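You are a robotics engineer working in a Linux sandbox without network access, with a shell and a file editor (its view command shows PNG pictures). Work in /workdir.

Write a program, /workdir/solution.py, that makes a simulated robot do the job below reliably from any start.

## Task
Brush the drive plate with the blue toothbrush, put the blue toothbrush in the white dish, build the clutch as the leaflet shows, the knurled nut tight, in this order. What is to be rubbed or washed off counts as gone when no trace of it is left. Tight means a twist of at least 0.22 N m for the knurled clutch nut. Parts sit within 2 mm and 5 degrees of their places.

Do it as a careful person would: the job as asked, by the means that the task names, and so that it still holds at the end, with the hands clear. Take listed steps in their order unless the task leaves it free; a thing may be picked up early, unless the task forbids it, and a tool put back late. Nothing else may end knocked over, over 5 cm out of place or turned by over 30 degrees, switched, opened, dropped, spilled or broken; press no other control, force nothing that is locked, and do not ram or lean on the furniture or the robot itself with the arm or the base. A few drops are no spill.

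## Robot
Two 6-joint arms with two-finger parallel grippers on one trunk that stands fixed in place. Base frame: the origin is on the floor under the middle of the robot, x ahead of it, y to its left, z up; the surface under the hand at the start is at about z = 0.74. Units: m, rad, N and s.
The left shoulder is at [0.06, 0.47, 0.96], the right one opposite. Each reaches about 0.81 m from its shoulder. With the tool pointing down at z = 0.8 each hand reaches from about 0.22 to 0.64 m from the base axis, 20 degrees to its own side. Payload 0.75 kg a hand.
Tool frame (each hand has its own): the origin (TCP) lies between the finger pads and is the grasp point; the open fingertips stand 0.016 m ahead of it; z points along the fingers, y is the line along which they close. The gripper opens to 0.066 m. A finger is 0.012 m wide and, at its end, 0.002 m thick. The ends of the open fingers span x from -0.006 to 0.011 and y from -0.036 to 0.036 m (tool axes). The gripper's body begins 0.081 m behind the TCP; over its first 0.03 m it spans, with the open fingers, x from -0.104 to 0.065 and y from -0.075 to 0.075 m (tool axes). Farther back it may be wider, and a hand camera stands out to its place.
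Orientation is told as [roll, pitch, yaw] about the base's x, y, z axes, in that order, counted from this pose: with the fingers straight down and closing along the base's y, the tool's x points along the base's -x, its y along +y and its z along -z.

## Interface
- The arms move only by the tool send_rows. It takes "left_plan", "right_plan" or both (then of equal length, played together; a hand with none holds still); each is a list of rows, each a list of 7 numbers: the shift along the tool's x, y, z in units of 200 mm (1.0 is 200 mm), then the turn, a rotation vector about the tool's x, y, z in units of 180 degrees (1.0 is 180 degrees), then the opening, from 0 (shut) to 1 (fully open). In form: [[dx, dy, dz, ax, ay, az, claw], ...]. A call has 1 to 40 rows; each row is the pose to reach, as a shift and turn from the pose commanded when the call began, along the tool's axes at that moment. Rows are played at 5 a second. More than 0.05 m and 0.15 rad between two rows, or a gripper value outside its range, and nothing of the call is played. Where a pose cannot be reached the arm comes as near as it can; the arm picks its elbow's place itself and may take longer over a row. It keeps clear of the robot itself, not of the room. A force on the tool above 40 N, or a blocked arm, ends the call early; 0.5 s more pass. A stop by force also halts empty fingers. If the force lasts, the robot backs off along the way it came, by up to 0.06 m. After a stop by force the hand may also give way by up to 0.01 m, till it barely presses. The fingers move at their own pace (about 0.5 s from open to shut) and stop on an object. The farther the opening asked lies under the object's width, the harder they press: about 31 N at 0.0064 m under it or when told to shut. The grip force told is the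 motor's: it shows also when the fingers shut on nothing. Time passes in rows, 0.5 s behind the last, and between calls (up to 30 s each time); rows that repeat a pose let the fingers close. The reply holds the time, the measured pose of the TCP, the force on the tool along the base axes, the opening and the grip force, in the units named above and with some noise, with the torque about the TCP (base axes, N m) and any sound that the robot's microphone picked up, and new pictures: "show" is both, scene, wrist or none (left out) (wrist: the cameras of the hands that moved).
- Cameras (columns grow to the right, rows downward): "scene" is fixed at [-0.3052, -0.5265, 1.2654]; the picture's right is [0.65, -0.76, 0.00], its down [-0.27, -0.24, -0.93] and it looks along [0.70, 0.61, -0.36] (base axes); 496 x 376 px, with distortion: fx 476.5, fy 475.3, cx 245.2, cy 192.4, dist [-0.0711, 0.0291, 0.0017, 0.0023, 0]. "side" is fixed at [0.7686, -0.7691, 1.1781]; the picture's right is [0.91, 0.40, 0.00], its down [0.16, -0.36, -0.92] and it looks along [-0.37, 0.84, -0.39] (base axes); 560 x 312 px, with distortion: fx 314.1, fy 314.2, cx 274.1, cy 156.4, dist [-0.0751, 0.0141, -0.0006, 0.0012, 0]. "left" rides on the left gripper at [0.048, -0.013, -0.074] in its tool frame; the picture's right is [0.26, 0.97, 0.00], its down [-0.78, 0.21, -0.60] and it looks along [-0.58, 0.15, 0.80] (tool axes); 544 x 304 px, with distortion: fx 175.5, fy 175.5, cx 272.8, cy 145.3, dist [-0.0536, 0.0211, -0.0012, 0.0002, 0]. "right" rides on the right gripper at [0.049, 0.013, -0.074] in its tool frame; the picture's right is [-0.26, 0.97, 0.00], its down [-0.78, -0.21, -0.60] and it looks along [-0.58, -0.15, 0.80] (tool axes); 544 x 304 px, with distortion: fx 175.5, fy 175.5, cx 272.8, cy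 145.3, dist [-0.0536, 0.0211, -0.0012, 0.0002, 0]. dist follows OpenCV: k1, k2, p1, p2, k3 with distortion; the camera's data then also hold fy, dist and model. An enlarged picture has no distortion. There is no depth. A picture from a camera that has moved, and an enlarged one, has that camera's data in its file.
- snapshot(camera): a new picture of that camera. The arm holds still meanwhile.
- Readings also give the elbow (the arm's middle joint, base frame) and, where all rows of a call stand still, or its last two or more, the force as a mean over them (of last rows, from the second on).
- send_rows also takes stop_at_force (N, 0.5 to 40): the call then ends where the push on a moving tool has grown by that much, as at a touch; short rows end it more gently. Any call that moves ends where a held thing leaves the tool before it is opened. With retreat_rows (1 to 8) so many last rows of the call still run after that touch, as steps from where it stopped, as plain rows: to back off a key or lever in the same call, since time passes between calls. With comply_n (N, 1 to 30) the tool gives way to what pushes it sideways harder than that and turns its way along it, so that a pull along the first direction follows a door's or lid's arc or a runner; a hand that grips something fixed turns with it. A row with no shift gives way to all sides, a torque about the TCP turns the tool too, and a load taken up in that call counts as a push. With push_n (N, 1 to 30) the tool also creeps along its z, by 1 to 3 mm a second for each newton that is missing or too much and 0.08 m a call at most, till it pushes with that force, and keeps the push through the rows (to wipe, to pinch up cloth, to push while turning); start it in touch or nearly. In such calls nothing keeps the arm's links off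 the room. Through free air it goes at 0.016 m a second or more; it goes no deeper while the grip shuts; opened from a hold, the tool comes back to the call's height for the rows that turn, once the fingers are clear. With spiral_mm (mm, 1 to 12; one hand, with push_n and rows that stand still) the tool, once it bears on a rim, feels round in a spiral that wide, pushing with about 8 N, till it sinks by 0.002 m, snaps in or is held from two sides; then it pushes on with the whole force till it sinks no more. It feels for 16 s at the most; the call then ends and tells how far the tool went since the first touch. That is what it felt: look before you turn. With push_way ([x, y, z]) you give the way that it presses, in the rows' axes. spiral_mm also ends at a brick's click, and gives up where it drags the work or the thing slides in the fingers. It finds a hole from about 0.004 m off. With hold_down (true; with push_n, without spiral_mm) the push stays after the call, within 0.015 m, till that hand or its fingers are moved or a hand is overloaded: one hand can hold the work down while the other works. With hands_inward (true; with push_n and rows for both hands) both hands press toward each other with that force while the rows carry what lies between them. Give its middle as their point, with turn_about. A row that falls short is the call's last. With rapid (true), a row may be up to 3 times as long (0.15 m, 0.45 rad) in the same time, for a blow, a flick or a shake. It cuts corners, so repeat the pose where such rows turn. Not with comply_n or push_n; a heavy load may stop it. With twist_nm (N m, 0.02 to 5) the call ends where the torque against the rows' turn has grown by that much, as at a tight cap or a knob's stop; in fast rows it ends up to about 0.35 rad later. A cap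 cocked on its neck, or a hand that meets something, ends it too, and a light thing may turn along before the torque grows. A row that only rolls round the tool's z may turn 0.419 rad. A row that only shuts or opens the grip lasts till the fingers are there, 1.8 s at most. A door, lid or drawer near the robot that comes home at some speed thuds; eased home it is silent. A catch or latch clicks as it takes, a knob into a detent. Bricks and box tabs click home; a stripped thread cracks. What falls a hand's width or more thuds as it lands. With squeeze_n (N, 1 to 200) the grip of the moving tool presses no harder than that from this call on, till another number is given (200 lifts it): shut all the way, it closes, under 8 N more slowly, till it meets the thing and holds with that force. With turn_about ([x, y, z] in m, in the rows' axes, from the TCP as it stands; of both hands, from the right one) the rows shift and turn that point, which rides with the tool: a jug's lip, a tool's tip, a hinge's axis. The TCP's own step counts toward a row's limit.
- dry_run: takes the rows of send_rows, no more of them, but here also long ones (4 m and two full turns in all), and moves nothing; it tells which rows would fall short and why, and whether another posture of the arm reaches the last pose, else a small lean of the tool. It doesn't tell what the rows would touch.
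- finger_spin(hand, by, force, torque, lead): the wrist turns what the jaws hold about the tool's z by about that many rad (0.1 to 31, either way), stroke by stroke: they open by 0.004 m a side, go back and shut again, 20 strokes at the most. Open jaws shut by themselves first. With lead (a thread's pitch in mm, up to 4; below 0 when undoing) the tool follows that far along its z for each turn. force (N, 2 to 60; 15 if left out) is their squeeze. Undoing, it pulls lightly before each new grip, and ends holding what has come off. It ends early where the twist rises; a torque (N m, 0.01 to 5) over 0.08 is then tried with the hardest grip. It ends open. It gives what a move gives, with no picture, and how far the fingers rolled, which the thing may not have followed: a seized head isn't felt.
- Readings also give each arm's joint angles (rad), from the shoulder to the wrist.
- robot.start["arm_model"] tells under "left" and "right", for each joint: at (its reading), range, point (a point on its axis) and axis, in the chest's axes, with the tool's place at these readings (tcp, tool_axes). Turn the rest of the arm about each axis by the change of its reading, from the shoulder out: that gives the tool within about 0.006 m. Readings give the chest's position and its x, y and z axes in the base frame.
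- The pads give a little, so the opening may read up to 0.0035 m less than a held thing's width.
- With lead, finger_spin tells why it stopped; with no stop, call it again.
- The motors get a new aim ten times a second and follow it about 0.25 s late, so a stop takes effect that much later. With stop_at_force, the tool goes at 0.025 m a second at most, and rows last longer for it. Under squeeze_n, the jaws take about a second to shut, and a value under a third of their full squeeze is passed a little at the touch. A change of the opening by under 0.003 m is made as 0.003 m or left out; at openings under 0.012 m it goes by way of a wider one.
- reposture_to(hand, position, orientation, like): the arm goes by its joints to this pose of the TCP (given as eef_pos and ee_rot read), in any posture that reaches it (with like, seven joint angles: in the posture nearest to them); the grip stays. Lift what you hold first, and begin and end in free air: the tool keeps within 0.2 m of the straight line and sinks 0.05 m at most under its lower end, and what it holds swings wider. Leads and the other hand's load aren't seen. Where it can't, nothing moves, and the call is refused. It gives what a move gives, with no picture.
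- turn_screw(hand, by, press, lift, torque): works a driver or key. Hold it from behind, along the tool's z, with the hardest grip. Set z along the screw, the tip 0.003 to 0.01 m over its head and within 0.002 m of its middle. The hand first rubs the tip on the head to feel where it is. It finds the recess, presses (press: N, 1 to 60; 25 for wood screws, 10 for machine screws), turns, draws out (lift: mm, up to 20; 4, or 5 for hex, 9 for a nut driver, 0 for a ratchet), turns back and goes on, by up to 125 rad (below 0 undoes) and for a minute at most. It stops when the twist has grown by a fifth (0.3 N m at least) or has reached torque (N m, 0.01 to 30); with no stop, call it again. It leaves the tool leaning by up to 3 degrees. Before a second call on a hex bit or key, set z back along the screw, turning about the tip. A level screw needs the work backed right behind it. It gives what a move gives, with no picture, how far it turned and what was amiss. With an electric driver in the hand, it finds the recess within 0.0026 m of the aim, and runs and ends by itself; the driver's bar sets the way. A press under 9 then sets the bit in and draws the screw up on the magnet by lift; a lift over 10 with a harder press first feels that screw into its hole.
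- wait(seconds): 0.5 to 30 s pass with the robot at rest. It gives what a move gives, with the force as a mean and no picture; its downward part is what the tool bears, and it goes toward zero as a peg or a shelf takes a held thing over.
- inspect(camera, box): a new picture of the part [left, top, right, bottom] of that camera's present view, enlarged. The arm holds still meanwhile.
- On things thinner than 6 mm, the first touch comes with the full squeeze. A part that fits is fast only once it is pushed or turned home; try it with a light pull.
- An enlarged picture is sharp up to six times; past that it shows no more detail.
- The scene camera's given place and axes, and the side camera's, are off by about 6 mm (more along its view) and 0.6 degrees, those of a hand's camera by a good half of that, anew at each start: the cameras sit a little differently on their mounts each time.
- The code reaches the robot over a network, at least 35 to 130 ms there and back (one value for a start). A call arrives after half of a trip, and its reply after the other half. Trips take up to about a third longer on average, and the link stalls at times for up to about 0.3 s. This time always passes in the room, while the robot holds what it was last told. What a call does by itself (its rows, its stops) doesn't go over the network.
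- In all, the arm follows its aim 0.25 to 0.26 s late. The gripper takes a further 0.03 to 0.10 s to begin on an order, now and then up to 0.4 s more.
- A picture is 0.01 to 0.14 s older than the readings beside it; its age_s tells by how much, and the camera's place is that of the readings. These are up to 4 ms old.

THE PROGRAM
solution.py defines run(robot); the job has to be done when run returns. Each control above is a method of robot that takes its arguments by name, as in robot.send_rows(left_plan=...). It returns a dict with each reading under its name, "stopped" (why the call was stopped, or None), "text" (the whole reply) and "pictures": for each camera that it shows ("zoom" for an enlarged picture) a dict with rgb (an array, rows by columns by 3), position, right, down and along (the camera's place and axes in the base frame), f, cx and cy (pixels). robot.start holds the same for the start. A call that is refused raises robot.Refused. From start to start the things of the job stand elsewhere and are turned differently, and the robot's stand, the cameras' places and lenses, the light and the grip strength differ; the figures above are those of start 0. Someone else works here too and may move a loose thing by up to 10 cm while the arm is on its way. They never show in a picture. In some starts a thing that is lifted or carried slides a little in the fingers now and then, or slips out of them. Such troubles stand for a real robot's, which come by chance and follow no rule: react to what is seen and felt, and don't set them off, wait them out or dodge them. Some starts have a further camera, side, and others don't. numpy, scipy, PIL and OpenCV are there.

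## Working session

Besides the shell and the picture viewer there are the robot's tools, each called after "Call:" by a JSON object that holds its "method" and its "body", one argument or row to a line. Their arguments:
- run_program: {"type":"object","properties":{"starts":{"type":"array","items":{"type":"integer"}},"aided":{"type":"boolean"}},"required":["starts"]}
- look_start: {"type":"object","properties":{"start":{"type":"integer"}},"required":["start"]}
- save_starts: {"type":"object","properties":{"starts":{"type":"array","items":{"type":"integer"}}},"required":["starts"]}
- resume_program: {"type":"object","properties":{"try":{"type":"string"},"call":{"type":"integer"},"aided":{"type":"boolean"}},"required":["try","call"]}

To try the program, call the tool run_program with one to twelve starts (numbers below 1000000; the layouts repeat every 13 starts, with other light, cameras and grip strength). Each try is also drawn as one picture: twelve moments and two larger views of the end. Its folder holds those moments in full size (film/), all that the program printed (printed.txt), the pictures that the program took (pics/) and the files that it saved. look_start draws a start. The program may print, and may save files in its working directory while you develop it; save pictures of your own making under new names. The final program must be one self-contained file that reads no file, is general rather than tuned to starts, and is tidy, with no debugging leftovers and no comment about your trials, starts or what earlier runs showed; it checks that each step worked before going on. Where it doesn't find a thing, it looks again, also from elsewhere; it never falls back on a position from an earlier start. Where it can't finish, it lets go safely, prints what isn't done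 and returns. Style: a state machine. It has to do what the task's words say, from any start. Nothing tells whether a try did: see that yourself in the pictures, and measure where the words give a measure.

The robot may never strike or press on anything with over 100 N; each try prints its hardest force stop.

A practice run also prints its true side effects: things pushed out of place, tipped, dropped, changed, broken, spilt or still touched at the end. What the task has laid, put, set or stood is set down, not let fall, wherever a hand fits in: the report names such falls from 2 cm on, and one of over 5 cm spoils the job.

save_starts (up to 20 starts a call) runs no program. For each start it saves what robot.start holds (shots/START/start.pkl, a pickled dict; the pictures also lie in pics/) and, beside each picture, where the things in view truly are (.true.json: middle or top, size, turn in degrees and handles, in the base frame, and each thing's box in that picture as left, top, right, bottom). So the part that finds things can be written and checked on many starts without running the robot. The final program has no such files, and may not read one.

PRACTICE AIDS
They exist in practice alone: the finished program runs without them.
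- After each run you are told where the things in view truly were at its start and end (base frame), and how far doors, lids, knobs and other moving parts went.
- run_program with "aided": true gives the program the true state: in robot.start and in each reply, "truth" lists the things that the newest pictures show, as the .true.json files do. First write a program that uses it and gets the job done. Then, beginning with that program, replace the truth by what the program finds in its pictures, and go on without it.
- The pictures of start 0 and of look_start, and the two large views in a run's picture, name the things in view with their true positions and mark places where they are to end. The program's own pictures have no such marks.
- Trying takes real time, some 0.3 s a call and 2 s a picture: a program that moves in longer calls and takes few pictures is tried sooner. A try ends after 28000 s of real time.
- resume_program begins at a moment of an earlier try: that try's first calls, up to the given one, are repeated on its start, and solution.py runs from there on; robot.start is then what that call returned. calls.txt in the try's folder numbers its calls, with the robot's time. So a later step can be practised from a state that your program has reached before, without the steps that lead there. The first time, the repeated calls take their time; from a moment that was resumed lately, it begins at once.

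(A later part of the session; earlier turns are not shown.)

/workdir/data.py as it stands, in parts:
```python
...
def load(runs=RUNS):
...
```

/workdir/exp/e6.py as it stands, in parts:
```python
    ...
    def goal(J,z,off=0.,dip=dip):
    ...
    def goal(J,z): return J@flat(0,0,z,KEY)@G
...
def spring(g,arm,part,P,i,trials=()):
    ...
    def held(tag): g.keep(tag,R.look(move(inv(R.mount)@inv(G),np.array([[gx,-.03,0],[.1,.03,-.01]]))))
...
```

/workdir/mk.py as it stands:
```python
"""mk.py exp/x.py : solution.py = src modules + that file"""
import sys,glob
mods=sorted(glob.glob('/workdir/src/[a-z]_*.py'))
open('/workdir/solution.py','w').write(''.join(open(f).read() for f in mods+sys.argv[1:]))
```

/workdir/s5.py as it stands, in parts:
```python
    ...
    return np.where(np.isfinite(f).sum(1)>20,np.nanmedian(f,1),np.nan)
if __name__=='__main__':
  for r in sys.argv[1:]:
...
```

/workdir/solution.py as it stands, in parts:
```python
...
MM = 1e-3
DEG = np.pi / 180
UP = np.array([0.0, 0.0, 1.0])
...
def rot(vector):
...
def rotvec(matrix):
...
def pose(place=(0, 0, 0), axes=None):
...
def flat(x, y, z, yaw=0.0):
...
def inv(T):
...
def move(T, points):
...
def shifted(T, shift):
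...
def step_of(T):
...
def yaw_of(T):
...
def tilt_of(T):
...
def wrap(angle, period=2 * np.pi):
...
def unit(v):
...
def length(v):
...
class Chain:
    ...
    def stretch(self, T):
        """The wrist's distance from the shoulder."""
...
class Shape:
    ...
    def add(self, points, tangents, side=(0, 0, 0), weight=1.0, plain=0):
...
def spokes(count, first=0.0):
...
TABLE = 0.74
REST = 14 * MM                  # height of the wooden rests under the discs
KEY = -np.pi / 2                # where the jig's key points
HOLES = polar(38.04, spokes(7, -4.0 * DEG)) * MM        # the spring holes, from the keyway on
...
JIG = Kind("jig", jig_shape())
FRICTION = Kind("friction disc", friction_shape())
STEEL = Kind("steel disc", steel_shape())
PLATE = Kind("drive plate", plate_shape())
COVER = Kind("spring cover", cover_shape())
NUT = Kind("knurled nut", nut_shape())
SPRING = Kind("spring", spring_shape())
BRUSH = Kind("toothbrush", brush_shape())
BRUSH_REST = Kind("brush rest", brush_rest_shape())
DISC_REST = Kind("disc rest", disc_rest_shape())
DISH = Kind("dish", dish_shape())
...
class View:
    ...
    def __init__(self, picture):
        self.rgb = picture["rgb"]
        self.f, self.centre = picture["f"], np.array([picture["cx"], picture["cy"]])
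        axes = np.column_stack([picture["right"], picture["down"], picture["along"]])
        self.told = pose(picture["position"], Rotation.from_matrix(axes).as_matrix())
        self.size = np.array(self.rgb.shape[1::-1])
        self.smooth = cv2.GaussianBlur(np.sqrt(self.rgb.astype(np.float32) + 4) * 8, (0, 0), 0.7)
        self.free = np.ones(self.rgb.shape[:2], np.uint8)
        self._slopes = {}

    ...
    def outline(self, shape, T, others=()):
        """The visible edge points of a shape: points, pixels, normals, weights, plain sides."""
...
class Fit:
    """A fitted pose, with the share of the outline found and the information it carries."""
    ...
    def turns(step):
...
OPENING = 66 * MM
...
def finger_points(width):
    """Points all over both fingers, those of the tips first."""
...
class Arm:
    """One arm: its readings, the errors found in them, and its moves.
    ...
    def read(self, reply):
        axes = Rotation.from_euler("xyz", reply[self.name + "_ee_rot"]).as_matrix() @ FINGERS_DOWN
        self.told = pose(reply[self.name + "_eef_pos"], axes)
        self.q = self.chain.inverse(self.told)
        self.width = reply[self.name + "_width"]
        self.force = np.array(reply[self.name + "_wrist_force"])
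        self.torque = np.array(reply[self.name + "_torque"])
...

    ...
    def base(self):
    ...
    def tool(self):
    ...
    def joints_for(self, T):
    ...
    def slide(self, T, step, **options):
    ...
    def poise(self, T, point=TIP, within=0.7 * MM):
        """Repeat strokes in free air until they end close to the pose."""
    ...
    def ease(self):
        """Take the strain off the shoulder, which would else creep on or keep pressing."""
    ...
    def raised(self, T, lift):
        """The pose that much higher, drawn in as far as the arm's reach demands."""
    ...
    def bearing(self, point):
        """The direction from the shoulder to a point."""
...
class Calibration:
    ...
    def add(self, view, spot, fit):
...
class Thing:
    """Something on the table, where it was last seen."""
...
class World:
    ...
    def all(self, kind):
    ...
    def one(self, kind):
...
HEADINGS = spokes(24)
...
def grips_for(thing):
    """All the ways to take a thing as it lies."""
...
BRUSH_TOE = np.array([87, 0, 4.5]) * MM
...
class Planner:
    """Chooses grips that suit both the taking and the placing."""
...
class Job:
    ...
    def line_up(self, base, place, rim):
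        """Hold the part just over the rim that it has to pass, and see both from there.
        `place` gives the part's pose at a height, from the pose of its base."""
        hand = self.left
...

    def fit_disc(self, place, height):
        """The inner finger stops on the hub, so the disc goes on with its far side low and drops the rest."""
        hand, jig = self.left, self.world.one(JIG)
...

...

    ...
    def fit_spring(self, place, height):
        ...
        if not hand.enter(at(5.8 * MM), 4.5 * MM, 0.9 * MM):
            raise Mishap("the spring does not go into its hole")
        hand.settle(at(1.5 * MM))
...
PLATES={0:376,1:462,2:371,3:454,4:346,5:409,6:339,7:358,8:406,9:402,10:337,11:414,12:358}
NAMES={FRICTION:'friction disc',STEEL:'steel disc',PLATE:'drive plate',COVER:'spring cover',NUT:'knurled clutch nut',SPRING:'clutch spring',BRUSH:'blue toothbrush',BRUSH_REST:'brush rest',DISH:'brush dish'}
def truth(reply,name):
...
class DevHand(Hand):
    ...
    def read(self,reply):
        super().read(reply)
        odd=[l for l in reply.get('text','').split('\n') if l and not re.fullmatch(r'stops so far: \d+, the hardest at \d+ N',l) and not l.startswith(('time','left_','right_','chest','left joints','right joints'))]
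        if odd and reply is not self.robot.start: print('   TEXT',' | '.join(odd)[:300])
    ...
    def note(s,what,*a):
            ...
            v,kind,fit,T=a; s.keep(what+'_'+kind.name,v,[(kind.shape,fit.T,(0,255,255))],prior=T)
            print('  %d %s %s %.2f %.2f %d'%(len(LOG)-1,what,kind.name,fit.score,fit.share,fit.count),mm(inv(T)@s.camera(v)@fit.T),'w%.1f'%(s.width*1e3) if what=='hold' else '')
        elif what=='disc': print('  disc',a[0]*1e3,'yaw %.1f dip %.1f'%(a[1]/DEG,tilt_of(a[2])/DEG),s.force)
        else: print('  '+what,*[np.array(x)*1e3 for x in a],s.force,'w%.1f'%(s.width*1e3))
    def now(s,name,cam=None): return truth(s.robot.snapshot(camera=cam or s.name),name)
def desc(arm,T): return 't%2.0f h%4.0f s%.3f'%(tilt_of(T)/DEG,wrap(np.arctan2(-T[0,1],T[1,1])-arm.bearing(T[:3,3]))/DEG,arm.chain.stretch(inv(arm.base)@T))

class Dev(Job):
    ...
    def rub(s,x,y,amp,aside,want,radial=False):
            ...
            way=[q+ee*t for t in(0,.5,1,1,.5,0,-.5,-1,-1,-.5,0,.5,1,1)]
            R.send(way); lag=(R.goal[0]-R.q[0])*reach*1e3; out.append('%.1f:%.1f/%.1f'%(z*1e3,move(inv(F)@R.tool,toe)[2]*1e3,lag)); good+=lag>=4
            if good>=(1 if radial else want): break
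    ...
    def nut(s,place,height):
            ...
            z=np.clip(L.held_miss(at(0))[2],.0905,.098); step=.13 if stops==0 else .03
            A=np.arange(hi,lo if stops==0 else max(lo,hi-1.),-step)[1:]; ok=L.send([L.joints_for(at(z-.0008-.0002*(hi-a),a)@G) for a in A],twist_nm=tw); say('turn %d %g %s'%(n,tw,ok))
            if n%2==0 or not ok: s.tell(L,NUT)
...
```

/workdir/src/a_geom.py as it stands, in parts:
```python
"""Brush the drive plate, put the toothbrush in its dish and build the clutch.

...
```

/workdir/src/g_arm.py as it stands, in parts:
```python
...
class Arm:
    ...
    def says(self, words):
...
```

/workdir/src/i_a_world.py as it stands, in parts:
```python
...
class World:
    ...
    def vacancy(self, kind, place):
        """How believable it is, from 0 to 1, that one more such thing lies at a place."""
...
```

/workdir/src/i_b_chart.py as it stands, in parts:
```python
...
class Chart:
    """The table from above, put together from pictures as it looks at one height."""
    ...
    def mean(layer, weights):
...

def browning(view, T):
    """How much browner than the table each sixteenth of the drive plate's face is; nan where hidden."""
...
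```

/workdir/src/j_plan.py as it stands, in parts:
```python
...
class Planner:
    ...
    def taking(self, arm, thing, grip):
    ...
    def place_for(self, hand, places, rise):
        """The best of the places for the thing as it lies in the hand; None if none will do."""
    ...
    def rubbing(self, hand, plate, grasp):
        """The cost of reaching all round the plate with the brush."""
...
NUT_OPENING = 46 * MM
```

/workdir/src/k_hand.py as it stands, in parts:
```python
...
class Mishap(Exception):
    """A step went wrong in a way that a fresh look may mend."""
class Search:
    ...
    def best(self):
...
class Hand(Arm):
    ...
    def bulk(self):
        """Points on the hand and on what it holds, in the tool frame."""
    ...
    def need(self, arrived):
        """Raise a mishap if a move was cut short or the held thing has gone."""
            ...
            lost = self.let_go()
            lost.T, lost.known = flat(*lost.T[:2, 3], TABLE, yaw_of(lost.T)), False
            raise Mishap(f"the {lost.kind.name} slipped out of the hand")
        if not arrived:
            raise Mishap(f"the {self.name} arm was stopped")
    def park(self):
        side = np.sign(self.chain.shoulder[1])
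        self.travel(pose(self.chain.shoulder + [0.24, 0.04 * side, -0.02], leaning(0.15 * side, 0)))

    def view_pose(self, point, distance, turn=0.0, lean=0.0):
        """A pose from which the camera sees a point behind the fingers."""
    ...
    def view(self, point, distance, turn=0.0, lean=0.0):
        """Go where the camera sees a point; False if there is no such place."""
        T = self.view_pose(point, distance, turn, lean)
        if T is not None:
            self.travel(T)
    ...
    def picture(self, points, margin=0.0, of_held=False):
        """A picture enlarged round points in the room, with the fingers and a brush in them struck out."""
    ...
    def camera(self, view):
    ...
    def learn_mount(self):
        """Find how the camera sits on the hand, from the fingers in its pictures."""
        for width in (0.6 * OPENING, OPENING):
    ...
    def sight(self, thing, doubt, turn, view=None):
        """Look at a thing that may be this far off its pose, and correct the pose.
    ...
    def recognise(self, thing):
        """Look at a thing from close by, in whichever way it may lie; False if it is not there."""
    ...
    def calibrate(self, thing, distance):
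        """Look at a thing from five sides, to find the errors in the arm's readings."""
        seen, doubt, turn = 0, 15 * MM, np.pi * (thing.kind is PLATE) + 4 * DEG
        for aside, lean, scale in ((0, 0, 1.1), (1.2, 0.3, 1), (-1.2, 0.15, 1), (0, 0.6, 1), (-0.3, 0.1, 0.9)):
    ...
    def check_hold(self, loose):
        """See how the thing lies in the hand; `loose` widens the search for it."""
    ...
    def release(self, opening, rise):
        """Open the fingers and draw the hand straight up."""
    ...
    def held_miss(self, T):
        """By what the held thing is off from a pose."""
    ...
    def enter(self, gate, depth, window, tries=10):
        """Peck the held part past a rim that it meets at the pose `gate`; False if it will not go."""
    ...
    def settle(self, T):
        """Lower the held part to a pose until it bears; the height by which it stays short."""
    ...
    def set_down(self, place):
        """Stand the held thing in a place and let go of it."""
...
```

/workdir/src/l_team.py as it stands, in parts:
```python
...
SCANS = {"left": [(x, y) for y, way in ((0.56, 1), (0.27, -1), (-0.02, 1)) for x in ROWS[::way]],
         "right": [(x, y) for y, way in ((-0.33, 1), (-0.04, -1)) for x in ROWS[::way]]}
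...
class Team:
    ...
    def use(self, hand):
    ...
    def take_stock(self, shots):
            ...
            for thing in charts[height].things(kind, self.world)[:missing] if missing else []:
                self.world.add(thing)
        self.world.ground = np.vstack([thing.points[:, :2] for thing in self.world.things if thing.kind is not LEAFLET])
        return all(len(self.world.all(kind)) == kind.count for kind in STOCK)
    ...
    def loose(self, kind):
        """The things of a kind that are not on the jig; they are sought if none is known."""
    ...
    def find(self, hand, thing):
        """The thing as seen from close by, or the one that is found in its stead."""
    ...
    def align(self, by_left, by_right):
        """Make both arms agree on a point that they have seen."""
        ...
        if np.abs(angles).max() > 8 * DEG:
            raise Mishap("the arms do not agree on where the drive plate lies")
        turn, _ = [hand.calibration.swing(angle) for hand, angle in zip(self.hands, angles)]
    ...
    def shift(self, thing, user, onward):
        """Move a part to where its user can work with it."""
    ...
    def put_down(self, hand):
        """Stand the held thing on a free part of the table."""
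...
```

```bash
cd /workdir && cat > src/m_job.py <<'E'


# ----------------------------------------------------------------------------- the job

# Heights on the jig.
HUB_TOP, PLATE_TOP, SHAFT_TOP, STUD_TOP = 55 * MM, 86.6 * MM, 88.5 * MM, 102.5 * MM
NUT_ON, NUT_HOME, PITCH = 97.5 * MM, 90 * MM, 1.25 * MM
# The parts in the leaflet's order, with the heights of their undersides.
STEPS = ([(FRICTION, 45.8 * MM), (STEEL, 49.8 * MM), (FRICTION, 51.8 * MM), (PLATE, 52.4 * MM)]
         + [(SPRING, 55.4 * MM)] * 7 + [(COVER, 77.6 * MM), (NUT, NUT_ON)])
# The rims that a part has to pass on its way down, and the play that it has there.
GATES = {PLATE: [(STUD_TOP, 2 * MM), (SHAFT_TOP, 1.2 * MM)], COVER: [(PLATE_TOP, 1.2 * MM)],
         NUT: [(STUD_TOP, 1 * MM)]}


class Job(Team):
    """The state machine. Each state is a method that returns the next one. After a mishap the
    job takes up again at its phase: the state that decides what the present task still needs."""

    PATIENCE = 30               # states that may pass without progress

    def __init__(self, robot):
        super().__init__(robot)
        self.phase, self.tries = self.calibrate_left, 0
        self.shots = []
        self.stained = list(spokes(8, FIRST_SECTOR + np.pi / 8))    # where the plate is still to be brushed
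        self.rounds = 0
        self.seating = None         # the part that was let go on the jig, and its place there
        self.misfits = 0            # times that the part in the hand was offered to its place
        self.turned = 0.0
        self.undone = ["brush the drive plate", "put the toothbrush in the dish", "build the clutch",
                       "tighten the nut"]

    def run(self):
        state = self.phase
        while state:
            self.tries += 1
            if self.tries > self.PATIENCE:
                state = self.begin(self.give_up) if self.phase not in (self.give_up, self.finish) else None
            try:
                state = state and state()
            except Exception as trouble:
                print(f"Trouble: {trouble}.")
                self.note(trouble)
                state = self.recover
        print("Not done: " + "; ".join(self.undone) + "." if self.undone else "The job is done.")

    def note(self, trouble):
        pass

    def begin(self, phase, done=None):
        """Go on to a phase, having made progress."""
        self.phase, self.tries = phase, 0
        if done:
            self.undone.remove(done)
        return phase

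    def recover(self):
        """Draw the hand that was at work straight up and clear."""
        hand = self.out
        hand.ease()
        if not hand.held and hand.claw == 0:
            hand.grip(hand.width + 12 * MM)
        lift = max(20 * MM, self.world.lift(move(hand.tool, hand.bulk())))
        if hand.tool[2, 3] < TABLE + 0.16:
            hand.need(hand.slide(hand.raised(hand.tool, lift), 6 * MM))
        if hand.held:
            hand.check_hold(3)
        return self.phase

    def give_up(self):
        """Put down what is still held."""
        for hand in self.hands:
            if hand.held and self.tries < 8:
                self.lay_brush() if hand.held.kind is BRUSH else self.put_down(hand)
            elif hand.held:
                self.use(hand).slide(shifted(hand.tool, UP * (TABLE - hand.tool[2, 3])), 4 * MM, stop_at_force=10)
                hand.release(hand.width + 10 * MM, 50 * MM)
        return self.begin(self.finish)

    def finish(self):
        self.out.park()

    # -- getting to know the arms and the table

    def first_scan(self, hand):
        self.scan(hand, SCANS[hand.name][:1])
        hand.learn_mount()
        self.shots = [shot for shot in self.shots if shot[0] is not hand] + self.scan(hand)

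    def calibrate_left(self):
        self.world.things.clear()
        self.first_scan(self.left)
        jigs = Chart(self.shots, STOCK[JIG][0]).things(JIG, self.world)
        if not (jigs and self.left.calibrate(jigs[0], 0.23)):
            raise Mishap("the jig is not to be seen")
        self.world.add(jigs[0])
        self.take_stock(self.shots)
        return self.begin(self.calibrate_right)

    def calibrate_right(self):
        """The left hand sees the plate before and after the right one, in case it is moved meanwhile."""
        plate = self.find(self.left, self.loose(PLATE)[0])
        before = plate.T
        self.first_scan(self.right)
        calibrated = self.right.calibrate(plate, 0.17)
        by_right, plate.T = plate.T, before
        if not (calibrated and self.use(self.left).recognise(plate) and length(plate.T[:2, 3] - before[:2, 3]) < 4 * MM):
            raise Mishap("the drive plate is not where it was")
        self.align(plate.T[:3, 3], by_right[:3, 3])
        return self.begin(self.survey)

    def survey(self):
        """Enter all things anew, now that the pictures fit together, and look again for those missing."""
        self.world.things = self.world.all(JIG) + self.world.all(PLATE)
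        if not self.take_stock(self.shots):
            self.take_stock([shot for hand in self.hands for shot in self.scan(hand, shift=(-0.06, 0.1))])
        return self.begin(self.brush)

    # -- brushing

    def brush(self):
        hand = self.right
        if self.left.held:
            self.put_down(self.left)
        if hand.held and hand.held.kind is not BRUSH:
            self.put_down(hand)
        if not hand.held:
            return self.take_brush
        return self.rub if self.stained else self.inspect_plate

    def take_brush(self):
        hand, plate = self.right, self.loose(PLATE)[0]
        if self.phase == self.brush and self.brushing_cost(plate) > 2.5:
            return self.stage_plate
        brush = self.find(hand, self.loose(BRUSH)[0])
        if brush.level is not None and not self.world.all(BRUSH_REST):
            self.world.add(Thing(BRUSH_REST, brush.T @ flat(-21 * MM, 0, 0)))
        costs = {grip: self.planner.taking(hand, brush, grip) + min(9, self.planner.rubbing(hand, plate, grip.T))
                 for grip in grips_for(brush)}
        if min(costs.values()) == np.inf:
            raise Mishap("the toothbrush is out of reach")
        self.take(hand, brush, min(costs, key=costs.get))
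        return self.phase

    def brushing_cost(self, plate):
        brush = Thing(BRUSH, np.eye(4))
        return min(self.planner.rubbing(self.right, plate, grip.T) for grip in grips_for(brush))

    def stage_plate(self):
        """Bring the plate to where the right hand reaches all round it."""
        self.shift(self.loose(PLATE)[0], self.right, self.brushing_cost)
        return self.brush

    def rub(self):
        """Rub one part of the plate, going down until the bristles drag. The plate creeps under
        them, so it is looked at anew each time."""
        hand = self.right
        plate = self.find(hand, self.loose(PLATE)[0])
        self.use(hand).check_hold(2)
        slid = step_of(inv(hand.hold.T) @ hand.grasp)
        if length(slid[:3]) > 10 * MM or length(slid[3:]) > 18 * DEG:
            self.lay_brush()
            return self.brush
        T, half = self.planner.stroke(hand, plate, self.stained[0])
        if T is None:
            return self.stage_plate
        toe = move(inv(hand.grasp), BRUSH_TOE)
        reach = length((move(T, toe) - hand.chain.shoulder)[:2])
        hand.travel(shifted(T, UP * 14 * MM))
        hand.need(hand.poise(shifted(T, UP * 4 * MM), toe, 1.2 * MM))
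        height, lag, sets = 2.4 * MM, 0.0, 0
        while sets < 5:
            bears = lag > 4 * MM
            height -= 0.8 * MM * (not bears)
            if height < -10 * MM:
                raise Mishap("the bristles do not bear on the drive plate")
            middle = hand.joints_for(shifted(T, UP * height))
            sides = (0, -1, -1, 0, 1, 1) * (3 if bears else 1)
            hand.need(hand.send([middle + np.eye(6)[0] * side * half / reach for side in sides]))
            lag = (hand.goal[0] - hand.q[0]) * reach
            sets += bears and lag > 3 * MM
            hand.note("rub", height, lag)
        hand.need(hand.slide(hand.raised(hand.tool, 40 * MM), 8 * MM))
        self.stained.pop(0)
        return self.begin(self.brush)

    def inspect_plate(self):
        """Look at the plate from several sides for brown that is left."""
        hand = self.right
        plate, tints = self.find(hand, self.loose(PLATE)[0]), []
        for aside, lean in ((0, 0.6), (-0.9, 0.4), (0.9, 0.3), (0, 0)):
            if self.use(hand).view(plate.middle, 0.19, aside, lean):
                view = hand.picture(plate.points, 25 * MM)
                if hand.sight(plate, 3 * MM, 3 * DEG, view):
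                    tints.append(browning(view, inv(hand.camera(view)) @ plate.T))
                    hand.note("tint", tints[-1] / 10)
            if len(tints) > 1 and np.isfinite(tints).any(0).all():
                break
        if not tints:
            raise Mishap("the drive plate is not to be seen")
        brown = np.any(np.nan_to_num(tints) > CLEAN, 0).reshape(8, 2).any(1)
        self.rounds += 1
        if brown.any() and self.rounds < 4:
            self.stained = list(spokes(8, FIRST_SECTOR + np.pi / 8)[brown])
            return self.begin(self.brush)
        return self.begin(self.stow, None if brown.any() else "brush the drive plate")

    def lay_brush(self):
        """Lay the toothbrush in the dish, its bristles first."""
        hand, brush = self.right, self.right.held
        dish = self.find(hand, self.loose(DISH)[0])
        lying = pose(BRUSH_TOE, rot([0, -3 * DEG, 0])) @ pose(-BRUSH_TOE)
        places = [flat(*dish.T[:2, 3], TABLE, yaw_of(dish.T) + turn + askew * DEG) @ lying
                  for turn in (0, np.pi) for askew in (0, -8, 8)]
        place = self.planner.place_for(self.use(hand), places, 25 * MM)
        if place is None:
            raise Mishap("the dish is out of reach")
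        hand.set_down(place)
        brush.T, brush.level = place, None

    def stow(self):
        """Put the toothbrush in the dish, and see that it lies there."""
        if self.right.held:
            self.lay_brush()
        brush, dish = self.find(self.right, self.loose(BRUSH)[0]), self.find(self.right, self.loose(DISH)[0])
        if np.all(np.abs(move(inv(dish.T), brush.points)[:, :2]) < np.array([118, 48]) * MM):
            return self.begin(self.build, "put the toothbrush in the dish")
        return self.take_brush

    # -- building

    @property
    def step(self):
        return STEPS[sum(thing.fitted for thing in self.world.things)]

    def places(self):
        """The poses in which the next part may be put on the jig, and how high over them it clears the stud."""
        (kind, height), jig = self.step, self.world.one(JIG).T
        if kind is SPRING:
            standing = [spring.T[:3, 3] for spring in self.world.all(SPRING) if spring.fitted]
            return [flat(*hole[:2], jig[2, 3] + height, yaw) for hole in move(self.world.one(PLATE).T, HOLES)
                    for yaw in HEADINGS if all(length(hole - other) > 15 * MM for other in standing)], 18 * MM
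        yaws = spokes(round(2 * np.pi / kind.shape.period), KEY) if kind.shape.period else HEADINGS
        height = HUB_TOP + 2 * MM if kind in DISCS else height
        return [jig @ flat(0, 0, height, yaw) for yaw in yaws], STUD_TOP + 8 * MM - height

    def build(self):
        if self.right.held:
            self.put_down(self.right)
        if self.left.held:
            return self.fit_part
        return self.check_seat if self.seating else self.take_part

    def take_part(self):
        """Take the next part, the farthest first. What the left hand cannot use as it lies is moved first."""
        hand, (places, rise) = self.left, self.places()
        part = max(self.loose(self.step[0]),
                   key=lambda part: (part.level is None) + length(part.middle - hand.chain.shoulder))
        if self.planner.best(hand, part, places, rise)[0] or part.kind is PLATE:
            part = self.find(hand, part)
        grip = self.planner.best(hand, part, places, rise)[0]
        if grip:
            self.take(hand, part, grip)
        else:
            self.shift(part, hand, lambda part: self.planner.best(hand, part, places, rise)[2])
        self.misfits = 0
        return self.build

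    def fit_part(self):
        hand, (kind, height), (places, rise) = self.use(self.left), self.step, self.places()
        part, place = hand.held, self.planner.place_for(hand, places, rise)
        self.misfits += 1
        if place is None or self.misfits > 3:
            self.put_down(hand)
            part.known = False
            return self.build
        hand.travel(shifted(place, UP * rise) @ hand.grasp)
        hand.check_hold(2)
        fit = self.fit_disc if kind in DISCS else self.fit_spring if kind is SPRING else self.fit_on_shaft
        self.seating = part, fit(place, height)
        hand.release(hand.width + (6 if kind in DISCS else 9) * MM, 57 * MM if kind in DISCS else 38 * MM)
        return self.check_seat

    def line_up(self, base, place, rim):
        """Hold the part just over the rim that it has to pass, and see both from there.
        `place` gives the part's pose at a height, from the pose of its base."""
        hand = self.left
        hand.need(hand.poise(place(rim + 4 * MM) @ hand.grasp, inv(hand.grasp)[:3, 3]))
        hand.check_hold(1)
        hand.sight(base, 0.7 * MM, 0.4 * DEG)
        hand.need(hand.poise(place(rim + 4 * MM) @ hand.grasp, inv(hand.grasp)[:3, 3]))

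    def fit_disc(self, place, height):
        """The inner finger stops on the hub, so the disc goes on with its far side low and drops the rest."""
        hand, jig = self.left, self.world.one(JIG)
        yaw = yaw_of(inv(jig.T) @ place)

        def dipped(lift):
            tips = move(hand.grasp, finger_points(hand.width)[:16])
            near = unit(np.r_[tips.mean(0)[:2], 0])
            inner = (tips @ near).min()
            top = HUB_TOP + max(0.0, 0.6 * MM - tips[:, 2].min())
            dip = np.clip((top - height - 0.8 * MM) / (inner + 50 * MM), 0, 5 * DEG)
            tilted = pose(UP * (top - dip * inner + lift), rot(np.cross(near, UP) * dip))
            return jig.T @ flat(0, 0, 0, yaw) @ tilted

        hand.need(hand.slide(dipped(18 * MM) @ hand.grasp, 8 * MM))
        self.line_up(jig, dipped, 4 * MM)
        bias = np.zeros(3)
        for attempt in range(8):
            hand.need(hand.stroke(shifted(dipped(-0.5 * MM), bias) @ hand.grasp, 10 * MM))
            miss = hand.held_miss(dipped(0))
            hand.note("disc", miss, yaw_of(inv(dipped(0)) @ hand.tool @ inv(hand.grasp)), dipped(0))
            if length(miss[:2]) < (0.5 + 0.05 * attempt) * MM and miss[2] < (1.2 + 0.1 * attempt) * MM:
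                break
            bias[:2] -= 0.5 * miss[:2]
        return jig.T @ flat(0, 0, height, yaw)

    def fit_spring(self, place, height):
        hand, plate = self.left, self.world.one(PLATE)
        hole = (inv(plate.T) @ place)[:3, 3] * [1, 1, 0]

        def at(z):
            return flat(*move(plate.T, hole + UP * z), yaw_of(place))

        self.line_up(plate, at, FACE)
        if not hand.enter(at(FACE - 0.35 * MM), 4.5 * MM, 0.9 * MM):
            raise Mishap("the spring does not go into its hole")
        hand.settle(at(2 * MM))
        return at(3 * MM)

    def fit_on_shaft(self, place, height):
        hand, jig, kind = self.left, self.world.one(JIG), self.left.held.kind
        yaw, top = yaw_of(inv(jig.T) @ place), GATES[kind][0][0]

        def at(z, twist=0):
            return jig.T @ flat(0, 0, z, yaw + twist * DEG)

        hand.need(hand.slide(at(top + 10 * MM) @ hand.grasp, 6 * MM))
        self.line_up(jig, at, top)
        if not all(hand.enter(at(rim), 5.5 * MM, play) for rim, play in GATES[kind]):
            raise Mishap(f"the {kind.name} does not go onto the shaft")
        twists = (0, 3, -3, 6, -6) if kind is PLATE else (0,)
        if not any(hand.settle(at(height, twist)) < 2.5 * MM for twist in twists):
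            raise Mishap(f"the {kind.name} does not go home")
        return at(height)

    def sits(self, part, seat):
        """Whether a part is seen at its seat, from where the hand is or else from two more sides.
        If not, it is left at the pose in which it was seen last."""
        hand, seen = self.use(self.left), seat
        for side, doubt in ((None, 0.7 * MM), ((0, 0.1), 1 * MM), ((0.9, 0.4), 4 * MM)):
            part.T, part.level = seat, None
            if (not side or hand.view(part.middle, 0.12 + 0.8 * part.kind.radius, *side)) and hand.sight(
                    part, doubt, 3 * DEG):
                seen, off = part.T, inv(seat) @ part.T
                if length(off[:2, 3]) < 2 * MM and abs(off[2, 3]) + 0.5 * part.kind.radius * tilt_of(off) < 2.3 * MM:
                    return True
        part.T = seen
        return False

    def check_seat(self):
        part, seat = self.seating
        sits, self.seating = self.sits(part, seat), None
        if not sits:
            raise Mishap(f"the {part.kind.name} does not sit in its place")
        part.T, part.level, part.fitted = flat(*part.T[:2, 3], seat[2, 3], yaw_of(part.T)), seat[2, 3], True
        if part.kind is NUT:
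            return self.begin(self.tighten, "build the clutch")
        return self.begin(self.build)

    # -- tightening

    def tighten(self):
        """Turn the nut stroke by stroke, until it has twice in a row withstood the wrist."""
        hand, jig, nut = self.use(self.left), self.world.one(JIG), self.world.one(NUT)
        travel = 2 * np.pi * (NUT_ON - NUT_HOME) / PITCH

        def at(yaw, lift=0.0):
            height = max(NUT_HOME, NUT_ON - PITCH * (self.turned + first - yaw) / (2 * np.pi))
            return flat(*move(jig.T, UP * (height + lift)), yaw) @ grasp

        grasp, first, last = self.planner.turns(hand, nut)
        hand.claw = NUT_OPENING / OPENING
        hand.travel(at(first, 30 * MM))
        hand.sight(jig, 0.7 * MM, 0.4 * DEG)
        hand.need(hand.poise(at(first, 6 * MM)))
        stops = 0
        while stops < 2:
            if length(hand.miss(at(first, 0.5 * MM))) > 1.5 * MM:
                hand.need(hand.poise(at(first, 0.5 * MM), within=1.2 * MM))
            hand.ease()
            hand.grip(0)
            if abs(hand.width - 2 * NUT.radius + 1.5 * MM) > 3.5 * MM:
                raise Mishap("the fingers missed the knurled nut")
            slow = stops > 0 or self.turned > travel + 1.5
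            yaws = np.arange(first, max(last, first - 1) if slow else last, -0.03 if slow else -0.13)[1:]
            twist = 0.36 if slow and self.turned < travel + 4 else 0.26
            arrived = hand.send([hand.joints_for(at(yaw, -0.6 * MM)) for yaw in yaws], twist_nm=twist)
            hand.need(arrived or hand.says("the torque grew"))
            stroke = (first - yaw_of(hand.tool @ inv(grasp)) + 0.5) % (2 * np.pi) - 0.5
            hand.note("turn", stroke / DEG / 1e3, self.turned / DEG / 1e3, twist, hand.miss(at(first - stroke)), hand.torque)
            self.turned += max(0.0, stroke)
            stops = 0 if arrived or self.turned < travel - 2 else stops + 1
            hand.grip(NUT_OPENING, 3)
            if stops < 2:
                back = np.linspace(first - stroke, first + 0.03, 2 + int(abs(stroke) / 0.35))[1:]
                lift = PITCH * (first - back) / (2 * np.pi) * (self.turned < travel)
                hand.need(hand.send([hand.joints_for(at(yaw, z + 0.5 * MM)) for yaw, z in zip(back, lift)]
                                    + [hand.joints_for(at(first, 0.5 * MM))] * 2, rapid=True))
            self.tries += 0.25
            if self.tries > self.PATIENCE:
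                raise Mishap("the knurled nut does not come tight")
        hand.release(NUT_OPENING, 38 * MM)
        if not self.sits(nut, jig.T @ flat(0, 0, NUT_HOME)):
            self.turned = travel - 2 * np.pi * max(0.0, nut.T[2, 3] - jig.T[2, 3] - NUT_HOME) / PITCH
            raise Mishap("the knurled nut is not down on the cover")
        return self.begin(self.finish, "tighten the nut")


def run(robot):
    Job(robot).run()
E
python3 - <<'E'
def sub(path,old,new,count=1):
    s=open(path).read(); assert s.count(old)>=1,(path,old); open(path,'w').write(s.replace(old,new,count))
p='/workdir/src/k_hand.py'
sub(p,'''            lost.T, lost.known = flat(*lost.T[:2, 3], TABLE, yaw_of(lost.T)), False
''','''            lost.T, lost.known = flat(*lost.T[:2, 3], TABLE, yaw_of(lost.T)), False
            lost.level = TABLE if lost.kind in (SPRING, NUT) else None
''')
sub(p,'''        T = self.view_pose(point, distance, turn, lean)
''','''        self.claw = self.claw if self.held else 1.0
        T = self.view_pose(point, distance, turn, lean)
''')
sub(p,"15 * MM, np.pi * (thing.kind is PLATE) + 4 * DEG","15 * MM, 5 * DEG")
sub(p,'''        side = np.sign(self.chain.shoulder[1])
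''','''        side = np.sign(self.chain.shoulder[1])
''')
sub('/workdir/src/l_team.py','''                self.world.add(thing)
                if scanner.recognise(thing):''','''                thing.level = None if kind is BRUSH else thing.level
                self.world.add(thing)
                if scanner.recognise(thing):''')
E
cat > exp/dev3.py <<'E'

import re, pickle, time, builtins, traceback, sys
np.set_printoptions(precision=2,suppress=True,linewidth=170)
_out=open('out.txt','w')
def print(*a,**k): builtins.print(*a,**k,file=_out,flush=True)
NAMES={FRICTION:'friction disc',STEEL:'steel disc',PLATE:'drive plate',COVER:'spring cover',NUT:'knurled clutch nut',SPRING:'clutch spring',BRUSH:'blue toothbrush',BRUSH_REST:'brush rest',DISH:'brush dish'}
def truth(reply,name):
    t=reply.get('truth',[]); t=t if isinstance(t,list) else t['things']
    return [x for x in t if x['name']==name]
def mm(T): return np.r_[T[:3,3]*1e3,rotvec(T)/DEG]
def desc(arm,T): return 't%2.0f h%4.0f s%.3f'%(tilt_of(T)/DEG,wrap(np.arctan2(-T[0,1],T[1,1])-arm.bearing(T[:3,3]))/DEG,arm.chain.stretch(inv(arm.base)@T))
LOG=[]; MOVES=[]; BaseHand=Hand
class Spy:
    """keeps the truth of the last picture"""
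    def __init__(s,r): s.r=r; s.start=r.start; s.last={}; s.Refused=r.Refused
    def inspect(s,**k): s.last=s.r.inspect(**k); return s.last
    def __getattr__(s,n): return getattr(s.r,n)
class Hand(BaseHand):
    def read(self,reply):
        super().read(reply)
        odd=[l for l in reply.get('text','').split('\n') if l and not re.fullmatch(r'stops so far: \d+, the hardest at \d+ N',l) and not l.startswith(('time','left_','right_','chest','left joints','right joints'))]
        if odd and reply is not self.robot.start: print('   TEXT',' | '.join(odd)[:200])
    def send(s,route,learn=None,**o):
        lag=s.lag.copy(); ok=super().send(route,learn,**o); MOVES.append(dict(hand=s.name,route=np.array(route),q=s.q,side=s.side.copy(),lag=lag,learn=learn,ok=ok,held=s.held and s.held.kind.name,force=s.force,aim=s.aim,t=s.reply['time'],by=sys._getframe(2).f_code.co_name)); return ok
    def keep(s,tag,v,items=(),**more):
        im=v.rgb[:,:,::-1].copy()
        for sh,T,col in items:
            _,px,_,w,_=v.outline(sh,T)
            for u in px[w>0][::2]: cv2.circle(im,tuple(np.round(u*16).astype(int)),10,col,-1,cv2.LINE_AA,4)
        cv2.imwrite('d%03d_%s.jpg'%(len(LOG),tag.replace(' ','')),im)
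        LOG.append(dict(tag=tag,hand=s.name,rgb=v.rgb,f=v.f,c=v.centre,told=v.told,q=v.q,width=s.width,M=s.mount,cam=s.camera(v),Ts=[i[1] for i in items],free=np.packbits(v.free),truth=s.robot.last.get('truth'),**more))
    def true(s,kind,T):
        ts=truth(s.robot.last,NAMES.get(kind,'-')); c=move(T,UP*kind.height/2)
        if not ts: return ''
        t=min(ts,key=lambda t:length(np.array(t.get('centre',t.get('top')))-c)); p=np.array(t.get('centre',t.get('top')))
        return 'T(%d,%d,%d) d%s y%d/%d t%s'%(*np.round((p-UP*TABLE)*1e3),np.round((c-p)*1e3).astype(int),t['yaw'],round(yaw_of(T)/DEG),t.get('tilt'))
    def note(s,what,*a):
        if what in('sight','hold'):
            v,kind,fit,T,*w=a; s.keep(what+'_'+kind.name,v,[(kind.shape,fit.T,(0,255,255))],prior=T,by=sys._getframe(2).f_code.co_name,share=fit.share)
            print('  %d %s %s %.2f %.2f %d'%(len(LOG)-1,what,kind.name,fit.score,fit.share,fit.count),np.round(mm(inv(T)@s.camera(v)@fit.T),1),'w%.1f wide %.2f'%(s.width*1e3,w[0].share) if what=='hold' else '',s.true(kind,s.camera(v)@fit.T))
        elif what=='disc': print('  disc',a[0]*1e3,'yaw %.1f dip %.1f'%(a[1]/DEG,tilt_of(a[2])/DEG),s.force)
        elif what=='rub': print(' %.1f/%.1f'%(a[0]*1e3,a[1]*1e3),end='')
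        elif what=='tint': print('  tint',' '.join('%3.0f'%(x*1e3) for x in a[0]))
        else: print('  '+what,*[np.round(np.array(x)*1e3,1) for x in a],s.force,'w%.1f'%(s.width*1e3))
    def take(s,thing,grip):
        print('  grip',s.name,desc(s,thing.T@grip.T),'w%.0f'%(grip.width*1e3),'flush'*grip.flush); super().take(thing,grip)
class Dev(Job):
    def note(s,trouble):
        if not isinstance(trouble,Mishap): print(traceback.format_exc())
    def scan(s,hand,*a,**k):
        shots=super().scan(hand,*a,**k)
        for _,v in shots: hand.keep('survey',v)
        return shots
    def take_stock(s,shots):
        r=super().take_stock(shots); print('  stock',r,' '.join('%s(%d,%d)'%(t.kind.name[:6],*(t.T[:2,3]*1e3)) for t in s.world.things)); return r
def _traced(name):
    f=getattr(Job,name)
    def g(s,*a):
        print('\n=='[name not in('rub','inspect_plate'):],name,'t=%.0f'%max(h.reply['time'] for h in s.hands),'cpu %.0f'%time.process_time(),s.step[0].name if name in('take_part','fit_part') else ''); return f(s,*a)
    setattr(Dev,name,g)
for _n in 'recover give_up finish calibrate_left calibrate_right survey take_brush stage_plate rub inspect_plate stow take_part fit_part check_seat tighten shift search put_down'.split(): _traced(_n)
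_stroke,_turns,_place=Planner.stroke,Planner.turns,Planner.place_for
def _s(s,hand,plate,angle):
    T,half=_stroke(s,hand,plate,angle)
    if T is not None: p=move(inv(plate.T)@T@inv(hand.grasp),BRUSH_TOE); print('  stroke want %.0f at %.0f r%.0f half %.0f'%(wrap(angle)/DEG,np.arctan2(p[1],p[0])/DEG,length(p[:2])*1e3,half*1e3),desc(hand,T))
    return T,half
def _t(s,hand,nut):
    g,a,b=_turns(s,hand,nut); print('  turns tilt %.0f range %.0f'%(tilt_of(g)/DEG,(a-b)/DEG)); return g,a,b
def _p(s,hand,places,rise):
    p=_place(s,hand,places,rise); print('  place',p is not None and desc(hand,p@hand.grasp)); return p
Planner.stroke,Planner.turns,Planner.place_for=_s,_t,_p
def run(robot):
    j=Dev(Spy(robot))
    try: j.run()
    except BaseException: print(traceback.format_exc())
    finally: pickle.dump(dict(log=LOG,moves=MOVES,errors={a.name:a.errors for a in j.hands},start=robot.start),open('log.pkl','wb'))
E
cat > mock.py <<'E'
"""kinematic stand-in (blank pictures, faked detection): python3 mock.py layout"""
import sys,pickle,json,os,copy,numpy as np,cv2
from scipy.spatial.transform import Rotation as Ro
FD=np.diag([-1.,1,-1])
JIGS={0:(.52,.22),1:(.62,.07),2:(.47,.17),3:(.57,.12),4:(.47,.17),5:(.52,.22),6:(.47,.12),7:(.52,.12),8:(.52,.12),9:(.52,.12),10:(.47,.12),11:(.52,.17),12:(.52,.22)}
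class Refused(Exception): pass
def frames():
    f=sys._getframe()
    while f: yield f; f=f.f_back
class Mock:
    Refused=Refused
    def __init__(s,lay):
        s.start=pickle.load(open(f'/workdir/shots/{lay}/start.pkl','rb')); th={}
        for c in s.start['pictures']:
            for t in json.load(open(f'/workdir/shots/{lay}/pics/000_{c}.true.json'))['things']: th[(t['name'],str(t.get('centre')))]=t
        s.truth=list(th.values()); s.r={k:v for k,v in s.start.items() if k!='pictures'}; s.T={}; s.M={}; s.calls=0; s.pics=0
        for h in('left','right'):
            T=np.eye(4); T[:3,3]=s.r[h+'_eef_pos']; T[:3,:3]=Ro.from_euler('xyz',s.r[h+'_ee_rot']).as_matrix()@FD; s.T[h]=T
            p=s.start['pictures'][h]; C=np.eye(4); C[:3,3]=p['position']; C[:3,:3]=np.c_[p['right'],p['down'],p['along']]; s.M[h]=np.linalg.inv(T)@C
    def reply(s,**k):
        for h,T in s.T.items(): s.r[h+'_eef_pos']=T[:3,3].copy(); s.r[h+'_ee_rot']=Ro.from_matrix(T[:3,:3]@FD).as_euler('xyz')
        s.calls+=1; s.r['time']+=.15; s.r['text']=''; s.r['stopped']=None; return dict(s.r,**k)
    def send_rows(s,left_plan=None,right_plan=None,**o):
        for h,plan in(('left',left_plan),('right',right_plan)):
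            if plan is None: continue
            assert 1<=len(plan)<=40; last=np.eye(4)
            for row in plan:
                D=np.eye(4); D[:3,3]=np.array(row[:3])*.2; D[:3,:3]=Ro.from_rotvec(np.array(row[3:6])*np.pi).as_matrix(); d=np.linalg.inv(last)@D; last=D
                rv=Ro.from_matrix(d[:3,:3]).as_rotvec(); a=np.linalg.norm(rv); t=np.linalg.norm(d[:3,3]); k=3 if o.get('rapid') else 1
                if t>.05*k or not 0<=row[6]<=1 or (a>.15*k and not(a<.419 and np.linalg.norm(rv[:2])<1e-3 and t<1e-3)): raise Refused('row %.3f %s'%(t,rv))
            s.T[h]=s.T[h]@last; s.r[h+'_width']=row[6]*.066 if row[6]>0 else s.closed(h); n=len(plan)
        s.r['time']+=.2*n+.5; r=s.reply()
        for f in frames():
            if f.f_code.co_name=='rub' and 'lag' in f.f_locals and f.f_locals['height']<0 and 'sides' in f.f_locals and f.f_locals['sets']<5:
                a=-.007/.6; R=Ro.from_rotvec([0,0,a]).as_matrix(); c=np.array([.06,-.47,0]); r['right_eef_pos']=c+R@(r['right_eef_pos']-c); r['right_ee_rot']=Ro.from_matrix(R@s.T['right'][:3,:3]@FD).as_euler('xyz')
            if f.f_code.co_name=='tighten' and 'twist_nm' in o and f.f_locals['self'].turned>37: r['text']='the torque grew; commanded pose is now'
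        return r
    def closed(s,h):
        for f in frames():
            if f.f_code.co_name=='take' and 'grip' in f.f_locals: s.__dict__[h]=f.f_locals['grip'].width
        return s.__dict__[h]
    def wait(s,seconds): s.r['time']+=seconds; return s.reply()
    def pic(s,cam,box=None):
        p=dict(s.start['pictures'][cam]); s.pics+=1
        if cam in s.T:
            C=s.T[cam]@s.M[cam]; p.update(position=C[:3,3],right=C[:3,0],down=C[:3,1],along=C[:3,2],rgb=np.full_like(p['rgb'],90))
        if box is not None:
            z=p['rgb'].shape[1]/(box[2]-box[0]); p.update(f=p['f']*z,cx=(p['cx']-box[0])*z,cy=(p['cy']-box[1])*z)
        return p
    def snapshot(s,camera): return s.reply(pictures={camera:s.pic(camera)})
    def inspect(s,camera,box): return s.reply(pictures={'zoom':s.pic(camera,box)})
def fakes(G,m,lay):
    globals().update({k:v for k,v in G.items() if k not in('print','run','__name__')})
    def fake(view,shape,T,spread,others=()):
        f=Fit(T,.9,100,np.eye(6)*1e6); f.score=.5; return f
    class FakeChart:
        def __init__(s,*a): pass
        def things(s,kind,world):
            out=[]
            if kind is JIG: out=[Thing(JIG,flat(*JIGS[lay],TABLE))]
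            if kind is LEAFLET: out=[Thing(LEAFLET,flat(JIGS[lay][0]+.19,JIGS[lay][1],TABLE)@pose(axes=rot([0,.436,0])))]
            for t in m.truth:
                if t['name']==NAMES.get(kind):
                    c=t.get('centre',t.get('top')); z=TABLE+REST*(kind in DISCS); th=Thing(kind,flat(c[0],c[1],z,t['yaw']*DEG+(np.pi/2 if kind is DISH else 0)),z); out.append(th)
                    if kind in DISCS: th.rest=Thing(DISC_REST,flat(c[0],c[1],TABLE,t['yaw']*DEG))
            if kind is SPRING: out+=[Thing(SPRING,flat(.3+.05*k,.6,TABLE)) for k in range(7-len(out))]
            return [t for t in out if world.vacancy(kind,t.T[:2,3])>0]
    G['locate']=fake; G['Chart']=FakeChart; G['browning']=lambda v,T:np.zeros(16); G['refine']=lambda shape,T,*a,**k:fake(0,0,T,0); G['BaseHand'].learn_mount=lambda s:None; G['Hand'].keep=lambda *a,**k:None
    init=Arm.__init__
    def still(s,*a): init(s,*a); s.lag*=0
    Arm.__init__=still; Arm.learn=lambda s,t:None
if __name__=='__main__':
    lay=int(sys.argv[1]); src=open('/workdir/solution.py').read(); d=f'/tmp/mock/{lay}'; os.makedirs(d,exist_ok=True); os.chdir(d); G={}; exec(compile(src,'/workdir/solution.py','exec'),G)
    m=Mock(lay); fakes(G,m,lay); G['run'](m); print(lay,'time %.0f'%m.r['time'],'calls',m.calls,'pics',m.pics,open('out.txt').read().strip().split('\n')[-1])
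E
python3 mk.py exp/dev3.py && time python3 mock.py 0 && grep -v -E "^  (-?[0-9]+ (sight|hold)|take|closed|peck|settle)" /tmp/mock/0/out.txt | cut -c1-170 | head -150
```

```text
0 time 1277 calls 544 pics 148 The job is done.
== calibrate_left t=0 cpu 1 
  stock True jig(520,220) leafle(710,220) dish(516,-233) toothb(425,-91) disc r(624,383) fricti(624,383) disc r(500,594) fricti(500,594) disc r(602,32) steel (602,32) spr
== calibrate_right t=94 cpu 1 
== survey t=201 cpu 2 
  stock True jig(520,220) drive (376,10) leafle(710,220) dish(516,-233) toothb(425,-91) disc r(624,383) fricti(624,383) disc r(500,594) fricti(500,594) disc r(602,32) ste
== take_brush t=201 cpu 2 
  grip right t25 h -42 s0.519 w12 

== rub t=240 cpu 2 
  stroke want 18 at 18 r42 half 13 t13 h -61 s0.576
 1.6/-0.1 0.8/-0.1 -0.0/6.9 -0.0/6.9 -0.0/6.9 -0.0/6.9 -0.0/6.9 -0.0/6.9
== rub t=280 cpu 2 
  stroke want 64 at 64 r42 half 13 t13 h -20 s0.520
 1.6/-0.0 0.8/-0.0 -0.0/6.6 -0.0/6.6 -0.0/6.6 -0.0/6.6 -0.0/6.6 -0.0/6.6
== rub t=321 cpu 2 
  stroke want 108 at 109 r38 half 20 t13 h  -0 s0.491
 1.6/0.0 0.8/0.0 -0.0/6.4 -0.0/6.4 -0.0/6.4 -0.0/6.4 -0.0/6.4 -0.0/6.4
== rub t=365 cpu 2 
  stroke want 154 at 154 r38 half 20 t13 h -20 s0.488
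 1.6/-0.0 0.8/-0.0 -0.0/6.2 -0.0/6.2 -0.0/6.2 -0.0/6.2 -0.0/6.2 -0.0/6.2
== rub t=408 cpu 2 
  stroke want -162 at -162 r42 half 13 t13 h -20 s0.501
 1.6/-0.0 0.8/-0.0 -0.0/6.4 -0.0/6.4 -0.0/6.4 -0.0/6.4 -0.0/6.4 -0.0/6.4
== rub t=452 cpu 3 
  stroke want -116 at -117 r42 half 13 t13 h  41 s0.543
 1.6/0.1 0.8/0.1 -0.0/6.9 -0.0/6.9 -0.0/6.9 -0.0/6.9 -0.0/6.9 -0.0/6.9
== rub t=493 cpu 3 
  stroke want -71 at -72 r42 half 13 t13 h  61 s0.584
 1.6/0.2 0.8/0.2 -0.0/7.3 -0.0/7.3 -0.0/7.3 -0.0/7.3 -0.0/7.3 -0.0/7.3
== rub t=532 cpu 3 
  stroke want -26 at -8 r42 half 13 t13 h -61 s0.588
 1.6/-0.1 0.8/-0.1 -0.0/7.0 -0.0/7.0 -0.0/7.0 -0.0/7.0 -0.0/7.0 -0.0/7.0
== inspect_plate t=571 cpu 3 
  tint   0   0   0   0   0   0   0   0   0   0   0   0   0   0   0   0
  tint   0   0   0   0   0   0   0   0   0   0   0   0   0   0   0   0
== stow t=586 cpu 3 
  place t28 h   8 s0.493
  set [-0.3 -0.2 -0.9] [ 0.3 -0.6  0.5] w12.0
== take_part t=610 cpu 3 friction disc
  grip left t10 h  10 s0.543 w24 
== fit_part t=643 cpu 4 friction disc
  place t10 h -12 s0.482
  disc [-0.16  0.19 -0.65] yaw 0.0 dip 5.0 [0.3 0.7 0.2]
== check_seat t=662 cpu 4 
== take_part t=662 cpu 4 steel disc
  grip left t40 h  29 s0.567 w23 
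== fit_part t=680 cpu 4 steel disc
  place t40 h  89 s0.499
  disc [-0.02 -0.14 -0.74] yaw 0.0 dip 4.9 [0.3 0.7 0.2]
== check_seat t=698 cpu 4 
== take_part t=698 cpu 4 friction disc
  grip left t 0 h  -7 s0.453 w24 
== fit_part t=717 cpu 5 friction disc
  place t 0 h -12 s0.518
  disc [-0.15  0.18 -0.62] yaw 0.0 dip 3.0 [0.3 0.7 0.2]
== check_seat t=737 cpu 5 
== take_part t=737 cpu 5 drive plate
  grip left t 0 h -77 s0.559 w28 
== fit_part t=754 cpu 6 drive plate
  place t 0 h  73 s0.528
== check_seat t=782 cpu 6 
== take_part t=782 cpu 6 spring
  grip left t25 h  39 s0.572 w10 
== fit_part t=798 cpu 7 spring
  place t25 h -31 s0.490
== check_seat t=816 cpu 7 
== take_part t=816 cpu 7 spring
  grip left t18 h -37 s0.576 w10 
== fit_part t=834 cpu 8 spring
  place t18 h  11 s0.496
== check_seat t=851 cpu 9 
== take_part t=851 cpu 9 spring
  grip left t10 h  18 s0.558 w10 
== fit_part t=870 cpu 10 spring
  place t10 h  -1 s0.457
== check_seat t=887 cpu 10 
== take_part t=887 cpu 10 spring
  grip left t 0 h   3 s0.559 w10 
== fit_part t=906 cpu 11 spring
  place t 0 h   2 s0.547
== check_seat t=924 cpu 12 
== take_part t=924 cpu 12 spring
  grip left t 0 h   0 s0.483 w10 
== fit_part t=939 cpu 13 spring
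  place t 0 h   2 s0.514
== check_seat t=954 cpu 13 
== take_part t=954 cpu 13 spring
  grip left t 0 h  -0 s0.286 w10 
== fit_part t=974 cpu 14 spring
  place t 0 h  -4 s0.501
== check_seat t=994 cpu 14 
== take_part t=994 cpu 14 spring
  grip left t 0 h  -3 s0.258 w10 
== fit_part t=1014 cpu 15 spring
  place t 0 h  -6 s0.532
== check_seat t=1036 cpu 15 
== take_part t=1036 cpu 15 spring cover
  grip left t 0 h  -1 s0.384 w40 
== fit_part t=1054 cpu 16 spring cover
  place t 0 h  -1 s0.532
== check_seat t=1073 cpu 16 
== take_part t=1073 cpu 16 knurled nut
  grip left t 0 h -15 s0.415 w35 
== fit_part t=1089 cpu 16 knurled nut
  place t 0 h  -1 s0.535
== check_seat t=1106 cpu 17 
== tighten t=1106 cpu 17 
  turns tilt 0 range 270
  turn 268.1 0.0 260.0 [ 0.3  0.2 -0.7] [ 10.  10. -10.] [0.3 0.7 0.2] w35.0
  turn 268.1 268.1 260.0 [ 0.3  0.2 -0.7] [ 10.  10. -10.] [0.3 0.7 0.2] w35.0
  turn 268.1 536.3 260.0 [ 0.3  0.2 -0.7] [ 10.  10. -10.] [0.3 0.7 0.2] w35.0
  turn 268.1 804.4 260.0 [ 0.3  0.2 -0.7] [ 10.  10. -10.] [0.3 0.7 0.2] w35.0
  turn 268.1 1072.5 260.0 [ 0.3  0.2 -0.7] [ 10.  10. -10.] [0.3 0.7 0.2] w35.0
  turn 268.1 1340.7 260.0 [ 0.3  0.2 -0.7] [ 10.  10. -10.] [0.3 0.7 0.2] w35.0
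  turn 268.1 1608.8 260.0 [ 0.3  0.2 -0.7] [ 10.  10. -10.] [0.3 0.7 0.2] w35.0
  turn 268.1 1877.0 260.0 [ 0.3  0.2 -0.7] [ 10.  10. -10.] [0.3 0.7 0.2] w35.0
   TEXT the torque grew; commanded pose is now
  turn 149.0 2145.1 260.0 [-0.1  0.2 -0.7] [ 10.  10. -10.] [0.3 0.7 0.2] w35.0
   TEXT the torque grew; commanded pose is now
  turn 56.7 2294.1 360.0 [-0.1 -0.2 -0.7] [ 10.  10. -10.] [0.3 0.7 0.2] w35.0
== finish t=1266 cpu 17 
The job is done.
real	0m17.487s
user	0m17.394s
sys	0m0.131s
```

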